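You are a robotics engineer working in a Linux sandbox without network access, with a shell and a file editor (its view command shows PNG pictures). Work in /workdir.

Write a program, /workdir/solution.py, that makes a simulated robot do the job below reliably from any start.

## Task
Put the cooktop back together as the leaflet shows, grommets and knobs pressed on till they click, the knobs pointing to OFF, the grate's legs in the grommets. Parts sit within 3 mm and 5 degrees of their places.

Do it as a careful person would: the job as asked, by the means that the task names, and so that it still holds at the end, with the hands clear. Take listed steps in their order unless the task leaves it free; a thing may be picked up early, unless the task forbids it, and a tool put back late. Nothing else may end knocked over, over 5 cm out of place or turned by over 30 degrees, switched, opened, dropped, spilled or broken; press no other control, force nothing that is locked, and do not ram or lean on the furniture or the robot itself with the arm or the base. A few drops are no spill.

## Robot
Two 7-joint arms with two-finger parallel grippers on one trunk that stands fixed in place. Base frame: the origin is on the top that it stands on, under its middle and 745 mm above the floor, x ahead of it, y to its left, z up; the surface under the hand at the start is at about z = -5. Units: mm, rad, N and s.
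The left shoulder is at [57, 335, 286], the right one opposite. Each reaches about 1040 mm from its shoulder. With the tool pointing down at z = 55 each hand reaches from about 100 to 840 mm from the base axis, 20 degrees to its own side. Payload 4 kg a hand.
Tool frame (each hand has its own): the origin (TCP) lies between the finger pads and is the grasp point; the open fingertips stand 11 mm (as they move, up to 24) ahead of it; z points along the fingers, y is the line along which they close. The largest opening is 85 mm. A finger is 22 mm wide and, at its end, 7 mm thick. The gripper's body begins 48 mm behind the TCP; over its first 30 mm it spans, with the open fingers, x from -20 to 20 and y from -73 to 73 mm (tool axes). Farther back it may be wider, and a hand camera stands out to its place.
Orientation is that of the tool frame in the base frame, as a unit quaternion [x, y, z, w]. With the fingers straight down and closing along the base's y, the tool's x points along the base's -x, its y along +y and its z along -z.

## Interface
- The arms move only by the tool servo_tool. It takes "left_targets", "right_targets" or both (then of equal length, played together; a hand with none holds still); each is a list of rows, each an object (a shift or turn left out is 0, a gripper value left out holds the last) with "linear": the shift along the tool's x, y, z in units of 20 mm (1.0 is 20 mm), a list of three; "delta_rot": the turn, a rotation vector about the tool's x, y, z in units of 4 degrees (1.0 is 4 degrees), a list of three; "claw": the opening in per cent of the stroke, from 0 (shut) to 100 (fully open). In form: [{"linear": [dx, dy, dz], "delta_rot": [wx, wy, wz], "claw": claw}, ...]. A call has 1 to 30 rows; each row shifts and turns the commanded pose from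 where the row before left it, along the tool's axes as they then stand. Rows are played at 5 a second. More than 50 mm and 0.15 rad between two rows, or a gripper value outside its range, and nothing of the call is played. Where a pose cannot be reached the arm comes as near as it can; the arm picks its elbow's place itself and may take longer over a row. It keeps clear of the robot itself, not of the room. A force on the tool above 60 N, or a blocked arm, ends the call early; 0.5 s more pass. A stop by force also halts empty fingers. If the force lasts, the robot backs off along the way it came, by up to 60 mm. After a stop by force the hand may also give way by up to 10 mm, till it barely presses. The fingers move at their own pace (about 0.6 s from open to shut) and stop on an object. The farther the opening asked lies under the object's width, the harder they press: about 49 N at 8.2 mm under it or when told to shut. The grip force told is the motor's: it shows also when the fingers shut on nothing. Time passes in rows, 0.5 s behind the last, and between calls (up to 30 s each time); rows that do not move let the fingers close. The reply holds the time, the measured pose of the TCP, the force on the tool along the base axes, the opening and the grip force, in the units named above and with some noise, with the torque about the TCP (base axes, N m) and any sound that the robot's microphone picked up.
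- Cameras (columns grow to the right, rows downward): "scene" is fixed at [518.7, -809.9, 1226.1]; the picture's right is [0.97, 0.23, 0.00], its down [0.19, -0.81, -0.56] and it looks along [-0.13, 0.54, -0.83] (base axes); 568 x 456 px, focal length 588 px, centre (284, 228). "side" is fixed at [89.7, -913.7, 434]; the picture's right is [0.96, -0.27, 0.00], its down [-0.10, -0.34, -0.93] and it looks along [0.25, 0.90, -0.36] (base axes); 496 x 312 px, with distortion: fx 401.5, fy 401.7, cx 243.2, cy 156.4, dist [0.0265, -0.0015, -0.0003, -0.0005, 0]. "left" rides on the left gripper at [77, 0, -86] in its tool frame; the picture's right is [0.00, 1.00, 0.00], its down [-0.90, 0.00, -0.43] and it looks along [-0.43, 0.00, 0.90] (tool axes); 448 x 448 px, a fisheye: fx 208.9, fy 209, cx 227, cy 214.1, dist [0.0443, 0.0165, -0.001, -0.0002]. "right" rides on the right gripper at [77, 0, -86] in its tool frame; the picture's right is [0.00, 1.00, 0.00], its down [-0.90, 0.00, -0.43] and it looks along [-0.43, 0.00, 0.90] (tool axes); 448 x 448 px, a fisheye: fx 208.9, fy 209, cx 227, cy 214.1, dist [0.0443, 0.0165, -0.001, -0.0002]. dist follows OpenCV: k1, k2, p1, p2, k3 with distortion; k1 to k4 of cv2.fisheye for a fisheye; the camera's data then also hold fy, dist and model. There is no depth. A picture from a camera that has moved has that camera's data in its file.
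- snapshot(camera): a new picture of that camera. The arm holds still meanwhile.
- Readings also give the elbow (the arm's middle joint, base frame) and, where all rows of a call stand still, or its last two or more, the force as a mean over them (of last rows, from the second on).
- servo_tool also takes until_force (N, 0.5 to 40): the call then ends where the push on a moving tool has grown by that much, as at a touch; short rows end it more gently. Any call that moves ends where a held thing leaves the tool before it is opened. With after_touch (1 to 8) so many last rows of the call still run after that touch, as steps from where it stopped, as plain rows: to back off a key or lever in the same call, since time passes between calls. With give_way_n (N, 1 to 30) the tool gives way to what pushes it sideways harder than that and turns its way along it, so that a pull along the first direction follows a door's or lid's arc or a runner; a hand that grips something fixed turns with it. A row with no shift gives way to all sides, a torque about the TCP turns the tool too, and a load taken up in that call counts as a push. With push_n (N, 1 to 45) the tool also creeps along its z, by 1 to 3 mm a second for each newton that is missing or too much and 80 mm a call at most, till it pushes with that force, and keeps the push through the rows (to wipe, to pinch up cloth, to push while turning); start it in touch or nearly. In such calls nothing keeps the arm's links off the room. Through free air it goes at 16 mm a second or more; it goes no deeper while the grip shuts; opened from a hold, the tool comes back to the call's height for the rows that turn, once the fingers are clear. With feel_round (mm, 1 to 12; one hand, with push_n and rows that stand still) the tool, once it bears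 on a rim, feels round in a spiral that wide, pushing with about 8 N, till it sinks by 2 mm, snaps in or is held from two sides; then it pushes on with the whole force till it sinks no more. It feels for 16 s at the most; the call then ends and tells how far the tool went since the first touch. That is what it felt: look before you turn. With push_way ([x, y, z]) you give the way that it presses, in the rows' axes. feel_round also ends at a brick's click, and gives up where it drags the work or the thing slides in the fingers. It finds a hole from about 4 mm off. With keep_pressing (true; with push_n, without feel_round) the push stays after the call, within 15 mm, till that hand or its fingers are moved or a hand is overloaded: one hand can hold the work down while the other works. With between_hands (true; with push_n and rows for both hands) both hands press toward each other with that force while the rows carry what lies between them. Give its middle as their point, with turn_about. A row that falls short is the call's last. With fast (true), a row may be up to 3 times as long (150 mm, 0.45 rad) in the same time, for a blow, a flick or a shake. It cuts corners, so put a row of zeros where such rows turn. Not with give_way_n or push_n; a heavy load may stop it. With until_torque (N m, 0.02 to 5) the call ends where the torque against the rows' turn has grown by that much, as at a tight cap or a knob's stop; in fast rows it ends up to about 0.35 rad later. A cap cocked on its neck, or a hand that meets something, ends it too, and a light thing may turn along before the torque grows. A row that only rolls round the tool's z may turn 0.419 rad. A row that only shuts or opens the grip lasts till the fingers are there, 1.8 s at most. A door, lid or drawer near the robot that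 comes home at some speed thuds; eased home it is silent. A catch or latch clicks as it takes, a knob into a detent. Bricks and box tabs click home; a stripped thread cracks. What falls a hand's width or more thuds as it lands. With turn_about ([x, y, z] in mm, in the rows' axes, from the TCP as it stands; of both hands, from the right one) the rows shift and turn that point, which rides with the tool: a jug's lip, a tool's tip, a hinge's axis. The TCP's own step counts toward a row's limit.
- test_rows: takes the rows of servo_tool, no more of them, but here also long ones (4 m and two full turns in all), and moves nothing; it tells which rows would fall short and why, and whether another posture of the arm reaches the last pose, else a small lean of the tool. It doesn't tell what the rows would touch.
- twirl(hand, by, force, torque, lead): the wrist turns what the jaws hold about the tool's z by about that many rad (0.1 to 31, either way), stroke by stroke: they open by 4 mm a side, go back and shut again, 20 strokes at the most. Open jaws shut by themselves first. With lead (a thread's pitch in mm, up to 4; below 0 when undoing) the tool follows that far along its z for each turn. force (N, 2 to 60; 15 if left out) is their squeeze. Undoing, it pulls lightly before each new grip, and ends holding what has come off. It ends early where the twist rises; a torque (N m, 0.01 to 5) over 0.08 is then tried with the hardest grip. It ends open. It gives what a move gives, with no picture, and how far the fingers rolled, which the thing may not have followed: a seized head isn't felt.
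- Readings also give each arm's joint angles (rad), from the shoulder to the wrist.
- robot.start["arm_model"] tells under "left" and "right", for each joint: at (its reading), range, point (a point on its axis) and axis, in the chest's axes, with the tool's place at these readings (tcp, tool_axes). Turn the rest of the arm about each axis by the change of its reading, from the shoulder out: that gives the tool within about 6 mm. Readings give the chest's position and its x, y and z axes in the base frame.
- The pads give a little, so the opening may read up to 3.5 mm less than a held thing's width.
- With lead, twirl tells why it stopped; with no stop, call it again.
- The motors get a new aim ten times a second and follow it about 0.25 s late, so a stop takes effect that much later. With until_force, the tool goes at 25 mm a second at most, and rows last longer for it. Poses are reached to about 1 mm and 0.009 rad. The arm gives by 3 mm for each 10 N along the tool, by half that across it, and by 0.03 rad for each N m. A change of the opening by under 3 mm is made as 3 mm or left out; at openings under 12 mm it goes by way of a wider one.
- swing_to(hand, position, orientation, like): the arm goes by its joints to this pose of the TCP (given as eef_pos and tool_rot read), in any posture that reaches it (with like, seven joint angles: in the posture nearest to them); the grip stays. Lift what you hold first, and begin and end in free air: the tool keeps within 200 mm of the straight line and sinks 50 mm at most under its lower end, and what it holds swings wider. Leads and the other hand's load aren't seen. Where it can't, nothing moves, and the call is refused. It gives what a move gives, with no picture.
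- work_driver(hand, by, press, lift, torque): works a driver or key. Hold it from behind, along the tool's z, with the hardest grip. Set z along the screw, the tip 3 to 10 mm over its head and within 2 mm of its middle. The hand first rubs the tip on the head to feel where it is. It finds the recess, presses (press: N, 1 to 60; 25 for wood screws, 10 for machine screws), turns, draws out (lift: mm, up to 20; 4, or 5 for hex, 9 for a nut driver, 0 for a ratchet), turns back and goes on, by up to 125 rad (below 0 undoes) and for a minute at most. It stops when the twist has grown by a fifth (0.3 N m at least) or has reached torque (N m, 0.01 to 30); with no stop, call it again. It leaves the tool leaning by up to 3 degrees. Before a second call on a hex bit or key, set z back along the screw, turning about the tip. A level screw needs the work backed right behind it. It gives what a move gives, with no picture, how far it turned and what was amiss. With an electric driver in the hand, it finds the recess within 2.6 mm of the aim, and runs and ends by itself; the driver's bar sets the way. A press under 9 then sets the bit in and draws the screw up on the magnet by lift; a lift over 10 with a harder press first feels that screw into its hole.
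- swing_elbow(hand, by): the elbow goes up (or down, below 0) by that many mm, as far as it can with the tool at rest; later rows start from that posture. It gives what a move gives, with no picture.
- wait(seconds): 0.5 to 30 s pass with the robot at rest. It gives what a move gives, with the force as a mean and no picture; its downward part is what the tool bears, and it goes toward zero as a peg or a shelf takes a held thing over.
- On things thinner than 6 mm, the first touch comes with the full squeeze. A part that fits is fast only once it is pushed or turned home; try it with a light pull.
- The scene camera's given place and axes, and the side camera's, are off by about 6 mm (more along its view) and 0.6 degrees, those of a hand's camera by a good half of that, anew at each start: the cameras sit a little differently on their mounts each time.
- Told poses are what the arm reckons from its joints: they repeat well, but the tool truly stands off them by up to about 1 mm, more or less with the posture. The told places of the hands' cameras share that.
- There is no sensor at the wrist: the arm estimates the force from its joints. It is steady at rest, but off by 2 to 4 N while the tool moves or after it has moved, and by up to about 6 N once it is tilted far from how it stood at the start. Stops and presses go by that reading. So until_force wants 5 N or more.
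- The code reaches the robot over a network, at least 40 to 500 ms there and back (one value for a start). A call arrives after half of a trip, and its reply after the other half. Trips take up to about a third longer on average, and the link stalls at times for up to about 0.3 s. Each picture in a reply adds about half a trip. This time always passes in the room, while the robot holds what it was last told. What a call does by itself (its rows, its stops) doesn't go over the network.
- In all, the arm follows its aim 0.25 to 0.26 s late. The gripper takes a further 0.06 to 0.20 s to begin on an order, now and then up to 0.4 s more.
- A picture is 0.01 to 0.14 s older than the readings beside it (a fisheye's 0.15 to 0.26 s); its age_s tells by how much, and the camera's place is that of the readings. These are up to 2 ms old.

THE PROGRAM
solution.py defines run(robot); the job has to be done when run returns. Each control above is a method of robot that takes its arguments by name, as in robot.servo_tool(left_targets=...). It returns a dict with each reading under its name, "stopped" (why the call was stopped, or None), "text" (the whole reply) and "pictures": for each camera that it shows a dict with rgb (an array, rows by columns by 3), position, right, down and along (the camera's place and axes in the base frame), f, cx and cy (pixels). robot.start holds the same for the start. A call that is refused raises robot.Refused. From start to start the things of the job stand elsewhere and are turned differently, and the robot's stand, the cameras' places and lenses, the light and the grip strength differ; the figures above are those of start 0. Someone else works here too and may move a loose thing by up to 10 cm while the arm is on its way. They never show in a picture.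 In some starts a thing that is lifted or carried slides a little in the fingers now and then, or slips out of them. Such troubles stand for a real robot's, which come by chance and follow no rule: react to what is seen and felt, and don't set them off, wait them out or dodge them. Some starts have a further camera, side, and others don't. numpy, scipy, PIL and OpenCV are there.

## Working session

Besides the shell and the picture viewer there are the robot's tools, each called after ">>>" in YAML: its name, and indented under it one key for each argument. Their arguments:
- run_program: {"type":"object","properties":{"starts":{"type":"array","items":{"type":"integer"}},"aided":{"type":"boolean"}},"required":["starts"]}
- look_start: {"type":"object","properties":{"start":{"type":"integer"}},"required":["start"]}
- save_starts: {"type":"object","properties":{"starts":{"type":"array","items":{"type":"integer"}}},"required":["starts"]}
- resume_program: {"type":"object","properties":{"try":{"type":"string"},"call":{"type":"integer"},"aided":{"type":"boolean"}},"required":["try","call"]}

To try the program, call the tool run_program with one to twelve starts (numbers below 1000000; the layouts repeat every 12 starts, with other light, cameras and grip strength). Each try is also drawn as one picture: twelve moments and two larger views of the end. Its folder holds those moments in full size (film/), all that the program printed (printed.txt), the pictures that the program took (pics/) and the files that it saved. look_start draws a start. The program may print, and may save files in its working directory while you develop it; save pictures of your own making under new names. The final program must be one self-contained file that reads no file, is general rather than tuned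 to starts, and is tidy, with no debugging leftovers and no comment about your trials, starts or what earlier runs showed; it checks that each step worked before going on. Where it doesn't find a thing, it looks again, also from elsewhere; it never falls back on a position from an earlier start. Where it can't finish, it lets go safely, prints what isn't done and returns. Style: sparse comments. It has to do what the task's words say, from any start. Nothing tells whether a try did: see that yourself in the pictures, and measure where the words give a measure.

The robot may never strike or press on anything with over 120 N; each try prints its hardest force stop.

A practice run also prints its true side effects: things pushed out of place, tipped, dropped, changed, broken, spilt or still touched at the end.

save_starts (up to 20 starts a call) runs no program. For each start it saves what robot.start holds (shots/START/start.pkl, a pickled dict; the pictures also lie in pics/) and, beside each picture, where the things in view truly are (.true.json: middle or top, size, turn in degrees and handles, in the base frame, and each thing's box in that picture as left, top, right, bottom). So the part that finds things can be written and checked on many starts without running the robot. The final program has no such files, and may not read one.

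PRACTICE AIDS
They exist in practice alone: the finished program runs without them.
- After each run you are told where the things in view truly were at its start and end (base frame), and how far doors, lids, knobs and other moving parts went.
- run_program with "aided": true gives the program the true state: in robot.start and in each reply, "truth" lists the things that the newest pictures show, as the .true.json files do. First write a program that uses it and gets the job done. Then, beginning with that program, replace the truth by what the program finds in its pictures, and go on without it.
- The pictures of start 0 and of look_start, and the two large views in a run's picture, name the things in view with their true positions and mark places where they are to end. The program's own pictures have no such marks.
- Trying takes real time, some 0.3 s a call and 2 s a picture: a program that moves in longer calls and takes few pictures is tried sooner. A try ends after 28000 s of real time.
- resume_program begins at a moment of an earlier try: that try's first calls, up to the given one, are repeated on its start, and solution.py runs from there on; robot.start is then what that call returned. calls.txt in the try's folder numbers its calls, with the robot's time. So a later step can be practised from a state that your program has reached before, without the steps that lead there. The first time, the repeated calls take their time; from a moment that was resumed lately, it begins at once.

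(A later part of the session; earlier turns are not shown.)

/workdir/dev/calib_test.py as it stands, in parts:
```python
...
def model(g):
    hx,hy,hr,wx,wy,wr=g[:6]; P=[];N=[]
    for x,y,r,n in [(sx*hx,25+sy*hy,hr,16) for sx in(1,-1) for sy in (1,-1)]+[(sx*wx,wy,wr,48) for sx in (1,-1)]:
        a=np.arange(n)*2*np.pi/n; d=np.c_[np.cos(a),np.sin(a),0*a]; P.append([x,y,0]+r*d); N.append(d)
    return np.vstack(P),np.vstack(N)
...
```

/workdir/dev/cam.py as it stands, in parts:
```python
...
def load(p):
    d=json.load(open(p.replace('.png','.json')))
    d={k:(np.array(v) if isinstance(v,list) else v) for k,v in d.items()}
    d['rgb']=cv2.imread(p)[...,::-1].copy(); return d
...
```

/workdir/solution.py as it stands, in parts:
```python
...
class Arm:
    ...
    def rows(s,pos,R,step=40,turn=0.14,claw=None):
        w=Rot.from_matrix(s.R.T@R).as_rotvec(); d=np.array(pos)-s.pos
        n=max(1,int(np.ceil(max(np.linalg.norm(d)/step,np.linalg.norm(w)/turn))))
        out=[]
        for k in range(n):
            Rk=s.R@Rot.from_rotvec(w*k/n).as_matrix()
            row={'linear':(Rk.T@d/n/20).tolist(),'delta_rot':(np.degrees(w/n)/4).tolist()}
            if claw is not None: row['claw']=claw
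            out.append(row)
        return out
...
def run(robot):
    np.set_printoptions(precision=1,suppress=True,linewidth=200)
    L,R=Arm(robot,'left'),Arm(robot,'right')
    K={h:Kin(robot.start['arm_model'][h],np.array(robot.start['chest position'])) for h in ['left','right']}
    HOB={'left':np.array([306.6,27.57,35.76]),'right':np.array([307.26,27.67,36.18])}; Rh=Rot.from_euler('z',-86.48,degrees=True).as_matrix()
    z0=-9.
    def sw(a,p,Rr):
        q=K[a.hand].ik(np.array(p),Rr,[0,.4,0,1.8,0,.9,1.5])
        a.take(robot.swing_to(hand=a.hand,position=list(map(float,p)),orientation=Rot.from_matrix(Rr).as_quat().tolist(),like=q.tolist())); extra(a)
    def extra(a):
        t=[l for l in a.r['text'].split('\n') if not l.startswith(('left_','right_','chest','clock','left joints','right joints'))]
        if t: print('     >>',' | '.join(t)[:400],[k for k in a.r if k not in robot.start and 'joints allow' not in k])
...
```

View /workdir/view/a.png

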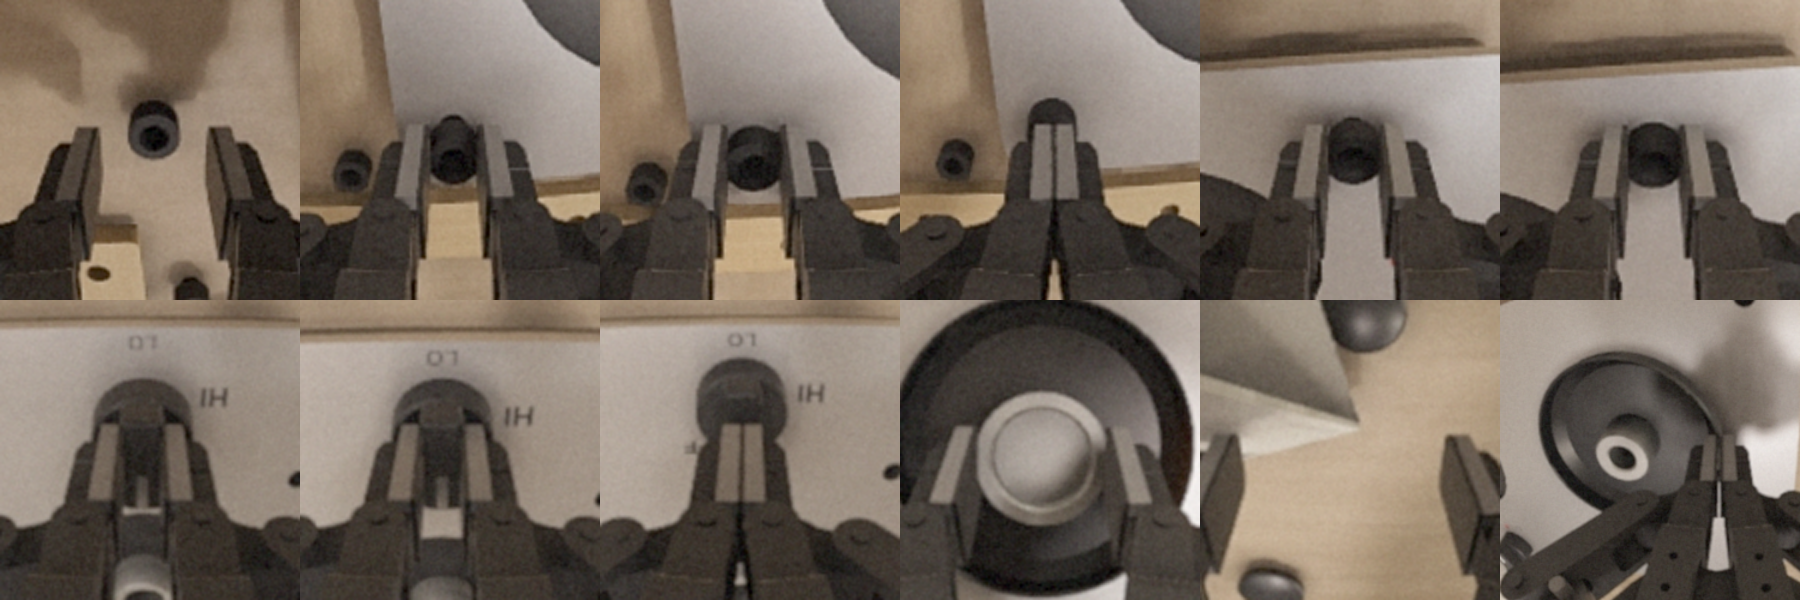

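```bash
mkdir -p /workdir/src; cd /workdir; cat > src/a_geometry.py <<'E'
"""Reassembles a two-burner gas cooktop with two arms. Units: mm, rad, N."""
import heapq
import itertools
from dataclasses import dataclass

import cv2
import numpy as np
from numpy.linalg import inv, norm
from scipy.spatial.transform import Rotation

PI = np.pi
DEG = PI / 180
X, Y, Z = np.eye(3)


# ---------------------------------------------------------------- geometry

def unit(v):
    return v / (norm(v, axis=-1, keepdims=True) + 1e-12)


def frame(place=(0, 0, 0), turn=(0, 0, 0)):
    pose = np.eye(4)
    pose[:3, :3] = cv2.Rodrigues(np.array(turn, float))[0]
    pose[:3, 3] = place
    return pose


def frame_from(place, y, z):
    pose = frame(place)
    pose[:3, :3] = np.column_stack([np.cross(y, z), y, z])
    return pose


def apply(pose, points):
    return np.asarray(points, float) @ pose[:3, :3].T + pose[:3, 3]


def turn_of(pose):
    return Rotation.from_matrix(pose[:3, :3]).as_rotvec()


def tilt_of(pose):
    return np.arccos(np.clip(pose[2, 2], -1, 1))


def raised(pose, by):
    return frame(by * Z) @ pose


def gap(a, b):
    return norm(a[:3, 3] - b[:3, 3])


def circle(count):
    return np.arange(count) * 2 * PI / count


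def pointing_down(place, yaw, lean=0.0):
    return frame(place, yaw * Z) @ frame(turn=(PI - lean) * Y)


class Solid:
    """A union of boxes and cylinders."""

    def __init__(self, poses=(), halves=(), rounds=()):
        self.poses = np.reshape(poses, (-1, 4, 4))
        self.halves = np.reshape(halves, (-1, 3)).astype(float)
        self.rounds = np.array(rounds, bool)

    def __add__(self, other):
        return Solid(np.r_[self.poses, other.poses], np.r_[self.halves, other.halves],
                     np.r_[self.rounds, other.rounds])

    def at(self, pose):
        return Solid(pose @ self.poses, self.halves, self.rounds)

    def grown(self, by):
        return Solid(self.poses, self.halves + by, self.rounds)

    def clearance(self, balls, enough=40.0):
        """Least distance to balls given as rows of x, y, z, radius."""
        offsets = balls[:, :3] - self.poses[:, None, :3, 3]
        bounds = norm(self.halves, axis=1)[:, None] + balls[:, 3] + enough
        k, n = np.nonzero(np.einsum('kni,kni->kn', offsets, offsets) < bounds ** 2)
        local = np.abs(np.einsum('kji,kj->ki', self.poses[k, :3, :3], offsets[k, n]))
        rounds = self.rounds[k]
        local[rounds, 0] = np.hypot(local[rounds, 0], local[rounds, 1])
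        local[rounds, 1] = 0
        out = local - self.halves[k]
        distance = norm(np.maximum(out, 0), axis=1) + np.minimum(out.max(1), 0)
        return (distance - balls[n, 3]).min(initial=enough)

    def covers(self, eye, points, in_front=False):
        """Which of the sight lines from the eye through the points meet the solid."""
        rays = unit(points - eye)
        middles = self.poses[:, :3, 3] - eye
        reach = (middles ** 2).sum(1) - (self.halves ** 2).sum(1)
        k, n = np.nonzero((middles @ rays.T) ** 2 > reach[:, None])
        o = np.einsum('kji,kj->ki', self.poses[:, :3, :3], -middles)[k]
        v = np.einsum('kji,kj->ki', self.poses[k, :3, :3], rays[n]) + 1e-12
        half = self.halves[k] * np.sign(v)
        enter, leave = ((-half - o) / v).max(1), ((half - o) / v).min(1)
        a, b = (v[:, :2] ** 2).sum(1), (o * v)[:, :2].sum(1)
        root = np.sqrt(np.maximum(b * b - a * ((o[:, :2] ** 2).sum(1) - half[:, 0] ** 2), 0))
        enter = np.where(self.rounds[k], np.maximum(enter, (-b - root) / a), enter)
        leave = np.where(self.rounds[k], np.minimum(leave, (-b + root) / a), leave)
        met = (enter < leave) & (leave > 0)
        if in_front:
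            met &= enter < norm(points[n] - eye, axis=1)
        return np.bincount(n[met], minlength=len(points)) > 0

    def edges(self, pitch, eye=np.zeros(3)):
        """Points and tangents on all edges, and on the flanks of cylinders as the eye sees them."""
        points, tangents = [], []
        for pose, half, is_round in zip(self.poses, self.halves, self.rounds):
            if is_round:
                a = circle(int(max(12, 2 * PI * half[0] / pitch)))
                for z in {-half[2], half[2]}:
                    points.append(apply(pose, np.c_[np.cos(a), np.sin(a), 0 * a] * half + z * Z))
                    tangents.append(np.c_[-np.sin(a), np.cos(a), 0 * a] @ pose[:3, :3].T)
                e = (eye - pose[:3, 3]) @ pose[:3, :3]
                spread = np.arccos(min(1, half[0] / (np.hypot(e[0], e[1]) + 1e-9)))
                flanks = np.arctan2(e[1], e[0]) + np.array([-spread, spread])
                lines = [(half * (np.cos(f), np.sin(f), 0), 2) for f in flanks]
            else:
                lines = [(half * np.roll((0, s, t), i), i) for i in range(3)
                         for s in (-1, 1) for t in (-1, 1)]
            for middle, i in lines:
                count = int(round(2 * half[i] / pitch))
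                steps = ((np.arange(count) + 0.5) * 2 / max(count, 1) - 1) * half[i]
                points.append(apply(pose, middle) + steps[:, None] * pose[:3, i])
                tangents.append(np.tile(pose[:3, i], (count, 1)))
        return np.vstack(points), np.vstack(tangents)

    def outline(self, eye, pitch):
        """Points on the silhouette and their outward directions."""
        points, tangents = self.edges(pitch, eye)
        out = unit(np.cross(points - eye, tangents))
        probes = np.vstack([points + out * s for s in (0.12, -0.12, 2.0, -2.0)])
        ahead, behind, far_ahead, far_behind = self.covers(eye, probes).reshape(4, -1)
        keep = (behind & ~ahead & ~far_ahead) | (ahead & ~behind & ~far_behind)
        return points[keep], np.where(ahead[:, None], -out, out)[keep]


def union(solids):
    return sum(solids, Solid())


def box(middle, size, turn=(0, 0, 0)):
    return Solid(frame(middle, turn), np.divide(size, 2), [False])


def drum(radius, low, high, at=(0, 0)):
    return Solid(frame((*at, (low + high) / 2)), (radius, radius, (high - low) / 2), [True])


def rod(a, b, radius):
    a, b = np.array(a, float), np.array(b, float)
    axis = unit(b - a)
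    across = unit(np.cross(axis, np.eye(3)[np.abs(axis).argmin()]))
    return Solid(frame_from((a + b) / 2, across, axis), (radius, radius, norm(b - a) / 2), [True])


def as_balls(points, radius):
    return np.c_[points, np.full(len(points), radius)]


E
cat > src/b_parts.py <<'E'
# ---------------------------------------------------------------- the cooktop and its parts
# The cooktop's frame lies on its plate between the burners, with y away from the knobs.
# A part's frame lies under its middle, with z up as it is mounted.

PLATE_HEIGHT = 45.0
CORNERS = [(x, y) for y in (72.5, -72.5) for x in (-155, 155)]
BURNERS = [(-85, 0), (85, 0)]
SPINDLES = [(-85, -112.7), (85, -112.7)]
OFF_MARKS = np.array([(-85, -88, 0), (85, -88, 0)])
WELLS = union(drum(55, 0, 0, at) for at in BURNERS)
OPENINGS = WELLS + union(drum(5.25, 0, 0, at) for at in CORNERS)
HOB_CASE = box((0, -25, -PLATE_HEIGHT / 2), (360, 235, PLATE_HEIGHT))
HOB = (HOB_CASE + union(drum(15, 0, 11, at) for at in BURNERS)
       + union(drum(3, 0, 13, at) for at in SPINDLES))

# The leaflet's frame lies in the middle of its lower edge, with x toward the wall.
LEAFLET_SLOPE = frame(turn=-54 * DEG * Y)
LEAFLET_SHEET = box((164, 0, 0), (328, 420, 0)).at(LEAFLET_SLOPE)
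LEAFLET = box((164, 0, -80), (328, 420, 160)).at(LEAFLET_SLOPE)
BLOCK = box((0, 0, 6.5), (175, 40, 13))

BAR_HEIGHT = 42.0
POINTER = box((0, 10, 27), (3.6, 13, 0))


def grate_shape():
    bars = [((0, -72.5), (0, 72.5)), ((-62, 0), (62, 0))]
    for s in (-1, 1):
        bars += [((-155, 72.5 * s), (155, 72.5 * s)), ((155 * s, -72.5), (155 * s, 72.5)),
                 ((155 * s, 0), (108 * s, 0))]
        bars += [((x, 72.5 * s), (x, 23 * s)) for x, _ in BURNERS]
    return (union(rod((*a, BAR_HEIGHT), (*b, BAR_HEIGHT), 3) for a, b in bars)
            + union(drum(3, 0, 44, at) for at in CORNERS))


@dataclass(eq=False)
class Kind:
    name: str
    shape: Solid
    radius: float
    height: float
    width: float          # between the jaws
    band: tuple           # heights between which the jaws take it
    lowest: float         # the fingertips stay above this height
    entry: float          # how far above its seat it first meets its counterpart
    turns: int = 24       # how many ways round it fits
    tone: str = 'dark'
    clicks: bool = False
    squeeze: float = 0.0  # the opening asked for while holding it


GROMMET = Kind('grommet', drum(4.6, 0, 7) + drum(9, 7, 18), 9, 18, 18, (9, 18), 4.5, 7,
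               clicks=True, squeeze=14)
RING = Kind('drip ring', drum(45, 0, 3) + drum(49, 3, 6) + drum(52, 6, 20), 52, 20, 2.5,
            (11, 20), 8, 21)
LARGE_CROWN = Kind('large crown', drum(9.7, 0, 11) + drum(27, 11, 26), 27, 26, 54, (13, 26), 6, 12,
                   tone='grey')
SMALL_CROWN = Kind('small crown', drum(7.5, 0, 11) + drum(20, 11, 26), 20, 26, 40, (13, 26), 6, 12,
                   tone='grey')
LARGE_CAP = Kind('large cap', drum(21, 0, 6) + drum(29, 6, 12) + drum(20, 12, 13.5), 29, 14, 58,
                 (4.5, 12), 1, 6)
SMALL_CAP = Kind('small cap', drum(14, 0, 6) + drum(22, 6, 12) + drum(15, 12, 13.5), 22, 14, 44,
                 (4.5, 12), 1, 6)
GRATE = Kind('grate', grate_shape(), 175, 45, 6, (31, 45), 24, 9, turns=2)
KNOB = Kind('knob', drum(17, 0, 7) + drum(16.2, 7, 14) + box((0, 0, 20.5), (12, 31, 13)), 17, 27,
            12, (16, 27), 15.5, 12, turns=1, clicks=True)

# The leaflet's steps in their order: each part and its seat on the cooktop.
STEPS = ([(GROMMET, (*at, -7)) for at in CORNERS]
         + [(RING, (*at, -9.5)) for at in BURNERS]
         + [(LARGE_CROWN, (*BURNERS[0], -1)), (SMALL_CROWN, (*BURNERS[1], -1))]
         + [(LARGE_CAP, (*BURNERS[0], 19)), (SMALL_CAP, (*BURNERS[1], 19))]
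         + [(GRATE, (0, 0, 2))]
         + [(KNOB, (*at, 1)) for at in SPINDLES])


@dataclass(eq=False)
class Part:
    kind: Kind
    pose: np.ndarray

    @property
    def solid(self):
        return self.kind.shape.at(self.pose)

    @property
    def middle(self):
        return apply(self.pose, self.kind.height / 2 * Z)


class Setback(Exception):
    """A step did not work this time."""


E
cat > src/c_vision.py <<'E'
# ---------------------------------------------------------------- the hand

CAMERA = np.array([77.0, 0.0, -86.0])
FULL_OPENING = 85.0


def fingertip(opening):
    """How far the fingertips stand ahead of the TCP."""
    return np.sqrt(57.15 ** 2 - (opening / 2 - 4.9) ** 2) - 33.2


def finger_shape(opening):
    """What the hand hides from its own camera, in the tool frame."""
    tip, y = fingertip(opening), opening / 2
    shape = box((0, 0, -68), (44, 150, 40))
    for s in (-1, 1):
        shape += box((0, s * (y + 3.3), tip - 20), (22, 7, 40))
        shape += box((0, s * (y + 7), tip - 28), (22, 13, 43))
        shape += box((0, s * (y + 14), tip - 58), (38, 34, 38))
        shape += box((0, s * (y / 2 + 28), tip / 2 - 58), (38, 58, 28))
    return shape


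def hand_balls(opening):
    """Balls that enclose the fingers, the gripper, its cameras and the wrist."""
    tip, y = fingertip(opening), opening / 2
    side = [(x, y + 3.3, tip - 3.2, 3.5) for x in (-8, 0, 8)]
    side += [(x, y + 6.3, tip - back, 8) for x in (-5, 5) for back in (13, 23, 33, 43)]
    side += [(x, y + 14, tip - 54, 17) for x in (-7, 7)]
    side += [(0, y / 2 + 36, -50, 22), (0, 57, -72, 25), (0, 20, -70, 29), (56, 24, -163, 40)]
    middle = [(82, 0, -100, 31), (55, 0, -113, 20), (0, 0, -309, 62)]
    middle += [(0, 0, z, 52) for z in (-112, -155, -200, -250)]
    return np.vstack([side, np.multiply(side, (1, -1, 1, 1)), middle])


# ---------------------------------------------------------------- pictures

def sample(image, pixels):
    pixels = np.atleast_2d(pixels).astype(np.float32)
    flat = pixels.ndim == 2
    values = cv2.remap(image, pixels[:, None] if flat else pixels, None, cv2.INTER_CUBIC,
                       borderMode=cv2.BORDER_REPLICATE)
    return values[:, 0] if flat else values


class View:
    """A picture of a hand camera. Its mount holds the camera's shift, turn and centre errors."""

    def __init__(self, picture, mount, robot_shape):
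        self.picture, self.mount, self.robot_shape = picture, mount, robot_shape
        self.told = frame_from(picture['position'], picture['down'], picture['along'])
        self.rgb = picture['rgb'].astype(np.float32)
        light = self.rgb @ np.float32([0.45, 0.4, 0.15])
        light /= np.percentile(light[40:230, 70:380], 65) + 1
        soft = cv2.GaussianBlur(self.rgb, (0, 0), 0.7) + 12
        self.warmth = np.log(soft[..., 0] / soft[..., 2])
        # Each of these rises from a thing of that tone to its surroundings.
        self.tones = {'dark': light, 'bright': -light, 'grey': 2 * self.warmth}

    @property
    def eye(self):
        return apply(self.told, self.mount[:3])

    def project(self, points, mount=None):
        mount = self.mount if mount is None else mount
        camera, lens = self.told @ frame(mount[:3], mount[3:6]), self.picture
        local = (points - camera[:3, 3]) @ camera[:3, :3]
        off_axis = np.hypot(local[..., 0], local[..., 1]) + 1e-9
        angle = np.arctan2(off_axis, local[..., 2])
        scale = angle * np.polyval([*lens['dist'][::-1], 1], np.minimum(angle ** 2, 3)) / off_axis
        return (local[..., :2] * scale[..., None] * (lens['f'], lens['fy'])
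                + (lens['cx'], lens['cy']) + mount[6:])

    def shows(self, points, screens=Solid()):
        pixels = self.project(points)
        seen = ((pixels > 4) & (pixels < np.subtract(self.rgb.shape[1::-1], 5))).all(1)
        seen &= unit(points - self.eye) @ self.told[:3, 2] > np.cos(1.02)
        seen[seen] = ~(self.robot_shape + screens).covers(self.eye, points[seen], in_front=True)
        return seen

    def find_edges(self, points, outward, tone, reach):
        """The edge next to each outline point: its pixel, its normal and its strength."""
        pixels = self.project(points)
        tangents = self.project(points + 0.1 * np.cross(unit(points - self.eye), outward)) - pixels
        normals = unit(tangents[:, ::-1] * (1, -1))
        steps = np.arange(-reach - 1, reach + 1.01, 0.5)
        profiles = sample(self.tones[tone], pixels[:, None] + normals[:, None] * steps[:, None])
        slopes = cv2.GaussianBlur(np.gradient(profiles, 0.5, axis=1), (5, 1), 0.9)
        rows = np.arange(len(points))
        best = (slopes * np.exp(-0.5 * (steps / reach) ** 2))[:, 1:-1].argmax(1) + 1
        before, peak, after = (slopes[rows, best + i] for i in (-1, 0, 1))
        bend = np.minimum(before - 2 * peak + after, -1e-6)
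        offsets = steps[best] + np.clip((before - after) / (4 * bend), -0.5, 0.5)
        return pixels + normals * offsets[:, None], normals, np.clip(peak / 0.04 - 0.75, 0, 1)


class Match:
    """The outline of a shape, paired with the edges near it in one view."""

    def __init__(self, view, shape, tone, pose, reach, clutter):
        eye = apply(inv(pose), view.eye)
        points, outward = shape.outline(eye, np.clip(shape.halves.max() / 12, 1.5, 8))
        placed = apply(pose, points)
        seen = view.shows(placed) & ~clutter.covers(view.eye, placed)
        self.view, self.points, self.share = view, points[seen], seen.sum() / max(len(seen), 1)
        self.pixels, self.normals, self.strength = np.zeros((0, 2)), np.zeros((0, 2)), np.zeros(0)
        if seen.any():
            self.pixels, self.normals, self.strength = view.find_edges(
                placed[seen], outward[seen] @ pose[:3, :3].T, tone, reach)
            # Blur moves an edge toward its darker side.
            self.pixels += self.normals * {'dark': 0.4, 'bright': -0.4, 'grey': 0}[tone]

    def errors(self, pose, mount=None):
        pixels = self.view.project(apply(pose, self.points), mount)
        return ((pixels - self.pixels) * self.normals).sum(1)


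def robust_step(errors, spread, weights, scale, drift=0.0):
    """The change of parameters that cancels most errors; spread is each one's expected size."""
    now = errors(0 * spread)
    slopes = np.column_stack([(errors(step * 0.01) - now) * 100 for step in np.diag(spread)])
    change = np.zeros(len(spread))
    for width in (3 * scale, 1.5 * scale, scale, scale):
        weighted = slopes.T * weights / (1 + ((now + slopes @ change) / width) ** 2) ** 2
        change = -np.linalg.solve(weighted @ slopes + 0.5 * np.eye(len(spread)),
                                  weighted @ now + 0.5 * drift / spread)
    return change * spread


@dataclass
class Fit:
    pose: np.ndarray
    score: float  # share of the visible outline that lies on an edge
    seen: float   # how many whole outlines were visible


FLAT = np.array([8, 8, 1e-3, 1e-6, 1e-6, 0.2])
LEVEL = np.array([8, 8, 3, 1e-6, 1e-6, 0.2])
FREE = np.array([5, 5, 4, 0.2, 0.2, 0.2])


def fit(layers, pose, views, freedom=FLAT, reaches=(6, 4, 2, 2), clutter=Solid(), pivot=None):
    """Moves layers of (shape, tone) until their outlines lie on the edges in the views."""
    def matched(reach):
        found = [Match(view, shape, tone, pose, reach, clutter)
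                 for view in views for shape, tone in layers]
        return found, np.concatenate([m.strength for m in found])

    def moved(change):
        return pivot @ frame(change[:3], change[3:]) @ inv(pivot) @ pose

    def errors(change):
        trial = moved(change)
        return np.concatenate([m.errors(trial) for m in matches])

    if pivot is None:
        pivot = frame(apply(pose, layers[0][0].poses[:, :3, 3].mean(0)))
    for reach in reaches:
        matches, strength = matched(reach)
        pose = moved(robust_step(errors, freedom, strength, reach / 2))
    matches, strength = matched(2)
    on_edge = strength * np.exp(-errors(np.zeros(6)) ** 2 / 1.5)
    return Fit(pose, on_edge.sum() / max(len(on_edge), 8),
               sum(m.share for m in matches[::len(layers)]))


def calibrate(views, hob):
    """Corrects the mount of the views' camera on the bare cooktop and returns the cooktop's pose."""
    def moved(change):
        return hob @ frame(change[8:11], change[11] * Z)

    def errors(change):
        return np.concatenate([m.errors(moved(change), mount + change[:8])
                               for m in matches]) + change[12]

    mount = views[0].mount
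    spread = np.array([3, 3, 3, 0.006, 0.006, 0.006, 1.5, 1.5, 10, 10, 10, 0.1, 0.3])
    for reach in (10, 8, 5, 3, 2, 2):
        matches = [Match(view, OPENINGS, 'dark', hob, reach, Solid()) for view in views]
        strength = np.concatenate([m.strength for m in matches])
        step = robust_step(errors, spread, strength, reach / 2.5, np.r_[mount, np.zeros(5)])
        mount += step[:8]
        hob = moved(step)
    return hob


E
cat > src/e_arm.py <<'E'
# ---------------------------------------------------------------- the arms

UPPER_ARM, FOREARM, WRIST_TO_TCP = 420.8, 314.3, 309.5
SWIVELS = np.array([0, -0.35, 0.35, -0.7, 0.7])
POSTURE_LOW = np.array([-2.4, -0.6, -1.0, 0.4, -2.0, -1.9, -2.85])
POSTURE_HIGH = np.array([2.4, 1.7, 1.0, 2.47, 2.0, 1.9, 2.85])
TRUNK = (drum(54, -10, 50) + drum(36, 50, 90) + box((-24, 0, 103), (176, 64, 40))
         + rod((0, 0, 110), (-165, 0, 730), 20))
STILL = {'linear': [0, 0, 0]}


def turns_about(axis, angles):
    angles = np.asarray(angles)
    matrices = Rotation.from_rotvec(angles.reshape(-1, 1) * axis).as_matrix()
    return matrices.reshape(angles.shape + (3, 3))


class Arm:
    """One arm: its readings, its kinematics and its elementary moves."""

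    def __init__(self, robot, side):
        self.robot, self.side = robot, side
        self.sign = 1 if side == 'left' else -1
        # A posture is the joint angles with these signs, so that both arms share one model.
        self.joint_signs = np.array([-self.sign, 1, self.sign, 1, self.sign, 1, self.sign])
        foot = robot.start['arm_model'][side]['point'][0]
        self.shoulder = np.add(robot.start['chest position'], (foot[0], foot[1], 0))
        self.mount = np.zeros(8)
        self.load = None
        self.sounds = ''
        self.read(robot.start)
        self.aim = self.pose

    def read(self, reply):
        self.pose = frame(reply[f'{self.side}_eef_pos'],
                          Rotation.from_quat(reply[f'{self.side}_tool_rot']).as_rotvec())
        self.posture = self.joint_signs * reply[f'{self.side}_joint angles']
        self.opening = reply[f'{self.side}_gripper_width']
        self.grip_force = reply[f'{self.side}_finger_force']
        self.force = np.array(reply[f'{self.side}_ft_force'])
        self.sounds += str(reply.get('heard') or '')
        self.stopped = reply.get('stopped')

    def chain(self, posture):
        """The elbow, the wrist and the tool's pose in a posture."""
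        pose, joints = frame(self.shoulder), []
        lengths = (0, 0, 0, UPPER_ARM, 0, FOREARM, WRIST_TO_TCP)
        for i, (length, angle) in enumerate(zip(lengths, posture)):
            pose = pose @ frame(length * Z, angle * (Y if i % 2 else Z))
            joints.append(pose[:3, 3])
        return joints[3], joints[5], pose @ frame(turn=PI * Z)

    def solve(self, poses, near):
        """The best posture for each tool pose and its cost, which is infinite out of reach."""
        poses = np.reshape(poses, (-1, 1, 4, 4))
        wrist = poses[..., :3, 3] - WRIST_TO_TCP * poses[..., :3, 2] - self.shoulder
        bend = np.arccos(np.clip(((wrist ** 2).sum(-1) - UPPER_ARM ** 2 - FOREARM ** 2)
                                 / (2 * UPPER_ARM * FOREARM), -1, 1))
        bend, swivel = np.broadcast_arrays(bend, SWIVELS)
        ahead, aside = FOREARM * np.sin(bend) * (np.cos(swivel), np.sin(swivel))
        out = np.sqrt(np.maximum((wrist[..., :2] ** 2).sum(-1) - aside ** 2, 0))
        heading = np.arctan2(wrist[..., 1], wrist[..., 0]) - np.arctan2(aside, out)
        lean = (np.arctan2(out, wrist[..., 2])
                - np.arctan2(ahead, UPPER_ARM + FOREARM * np.cos(bend)))
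        forearm = (turns_about(Z, heading) @ turns_about(Y, lean)
                   @ turns_about(Z, swivel) @ turns_about(Y, bend))
        rest = forearm.swapaxes(-1, -2) @ poses[..., :3, :3] * (-1, -1, 1)
        options = np.concatenate([np.stack(
            [heading, np.where(out > 0, lean, PI), swivel, bend,
             np.arctan2(s * rest[..., 1, 2], s * rest[..., 0, 2]),
             s * np.arccos(np.clip(rest[..., 2, 2], -1, 1)),
             np.arctan2(s * rest[..., 2, 1], -s * rest[..., 2, 0])], -1) for s in (1, -1)], 1)
        travel = np.abs(options - near)
        cost = 0.2 * travel.max(-1) + 0.05 * travel.sum(-1) + 0.3 * np.abs(options[..., 2])
        cost += np.sin(options[..., 4]) ** 2 * np.exp(-(options[..., 5] / 0.35) ** 2)
        cost[((options < POSTURE_LOW) | (options > POSTURE_HIGH)).any(-1)] = np.inf
        return options[np.arange(len(options)), cost.argmin(1)], cost.min(1)

    def column(self, elbow):
        foot = self.shoulder[:2]
        return (drum(48, 0, self.shoulder[2] + 45, foot) + box((*foot, -5), (112, 112, 10))
                + box((foot[0] - 45, foot[1], 50), (40, 56, 100)) + rod(self.shoulder, elbow, 50))

    def shape(self, with_hand=True):
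        elbow, wrist, _ = self.chain(self.posture)
        shape = self.column(elbow) + rod(elbow, wrist, 50)
        if with_hand:
            shape += (drum(55, -360, -190) + box((25, 0, -83), (150, 150, 214))).at(self.pose)
        return shape

    def play(self, rows, **options):
        self.read(self.robot.servo_tool(**{f'{self.side}_targets': rows}, **options))
        if self.stopped or 'push_n' in options or gap(self.aim, self.pose) > 3:
            self.aim = self.pose

    def slide(self, goal, step=20.0, **options):
        """Moves the tool in a straight line and tells whether it got there."""
        change = inv(self.aim) @ goal
        shift, turn = change[:3, 3], turn_of(change)
        count = int(np.clip(np.ceil(max(norm(shift) / step, norm(turn) / 0.08)), 1, 30))
        rows = [{'linear': (shift @ frame(turn=turn * i / count)[:3, :3] / count / 20).tolist(),
                 'delta_rot': np.round(turn / count / (4 * DEG), 6).tolist()} for i in range(count)]
        self.aim = goal
        self.play(rows, **options)
        return not self.stopped and gap(self.pose, goal) < 3

    def shift(self, by, step=20.0, **options):
        return self.slide(frame(by) @ self.aim, step, **options)

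    def centre_on(self, goal, point, tolerance):
        """Takes out the sideways error of a point that rides with the tool."""
        for _ in range(5):
            error = (apply(goal, point) - apply(self.pose, point)) * (1, 1, 0)
            if np.abs(error).max() <= tolerance:
                return
            self.shift(np.where(np.abs(error) > tolerance, error, 0))

    def push_down(self, force, rows=6, **options):
        self.play([STILL] * rows, push_n=force, push_way=(-self.pose[2, :3]).tolist(), **options)

    def set_opening(self, opening):
        self.play([{'claw': float(np.clip(100 * opening / FULL_OPENING, 0, 100))}])

    def swing(self, posture):
        goal = self.chain(posture)[2]
        try:
            self.read(self.robot.swing_to(
                hand=self.side, position=goal[:3, 3].tolist(),
                orientation=Rotation.from_matrix(goal[:3, :3]).as_quat().tolist(),
                like=(posture * self.joint_signs).tolist()))
        except self.robot.Refused as refusal:
            raise Setback(f'the {self.side} arm refused a swing: {refusal}') from None
        arrived = not self.stopped and gap(self.pose, goal) < 3
        self.aim = goal if arrived else self.pose
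        return arrived


E
cat > dev/collect.py <<'E'
def run(robot):
    arms=[Arm(robot,'left'),Arm(robot,'right')]
    c=[t for t in robot.start['truth'] if t['name']=='cooktop'][0]['centre']
    for a in arms: a.shift((0,0,340-a.pose[2,3]),40)
    def look(a,eye,lean=0,yaws=circle(24),snap=True):
        P=[pointing_down(eye,y,lean)@frame(-CAMERA) for y in yaws]
        P=[p for p in P if (p[:3,3]-300*p[:3,2])[0]<600]
        q,cost=a.solve(P,a.posture)
        if not np.isfinite(cost.min()): print('none',eye); return
        ok=a.swing(q[cost.argmin()])
        if not ok: print('short',eye)
        if snap: robot.wait(seconds=.5); robot.snapshot(camera=a.side)
    L,R=arms
    look(L,(200,580,430),snap=False)
    for e in [(480,-150),(480,-420),(190,-460),(190,-150)]: look(R,(*e,420))
    for y,l in [(80,-20),(170,20),(260,0)]: look(R,(c[0],c[1],280),l*DEG,[y*DEG])
    look(R,(300,-300,430),snap=False);look(R,(200,-540,430),snap=False)
    for e in [(200,620),(500,620),(480,360),(220,360),(190,100),(480,100)]: look(L,(*e,420))
    for y,l in [(-80,-20),(-170,20),(-260,0)]: look(L,(c[0],c[1],280),l*DEG,[y*DEG])
E
cat > dev/rec.py <<'E'


_run = run
def run(robot):
    import pickle
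    class Rec:
        def __init__(s): s.start=robot.start; s.Refused=robot.Refused; s.last=robot.start; s.log=[]
        def __getattr__(s,n):
            def f(**k):
                r=getattr(robot,n)(**k)
                if n=='snapshot': s.log.append((k['camera'],r['pictures'][k['camera']],{a:b for a,b in s.last.items() if a!='pictures'},r.get('truth')))
                elif 'clock' in r: s.last=r
                return r
            return f
    r=Rec()
    try: _run(r)
    finally: pickle.dump((robot.start,r.log),open('rec.pkl','wb'))
E
cat src/a_geometry.py src/b_parts.py src/c_vision.py src/e_arm.py dev/collect.py dev/rec.py > solution.py; python3 -c "
import solution as S,pickle,numpy as np
class R: start=pickle.load(open('shots/0/start.pkl','rb'))
for h in ['left','right']:
    a=S.Arm(R,h); print(np.round(a.chain(a.posture)[2]-a.pose,3)[:3].ravel(),a.chain(a.posture)[0])
    P=S.pointing_down((400,100,100),2,.4); q,c=a.solve(P,a.posture); print(q,c,np.abs(a.chain(q[0])[2]-P).max())
"
```

```text
[ 0.0000e+00 -1.0000e-03 -0.0000e+00  1.1145e+01 -1.0000e-03 -0.0000e+00
 -2.0000e-03  6.3700e-01  0.0000e+00 -2.0000e-03  0.0000e+00 -4.3710e+00] [218.48182444 416.31884695 666.08008147]
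[[-0.71634743  0.74178131  0.          1.56533563  0.17275307  1.20711849
   0.33319503]] [0.72313108] 1.1368683772161603e-13
[ 0.000e+00 -0.000e+00 -1.000e-03  7.763e+00 -0.000e+00 -0.000e+00
 -1.000e-03  9.510e-01  1.000e-03 -1.000e-03  0.000e+00 -2.313e+00] [ 189.72445793 -339.47943004  686.12528695]
[[0.68767697 0.72022166 0.         1.61322027 0.56250232 0.78375291
  1.43036959]] [1.15392471] 1.1368683772161603e-13
```

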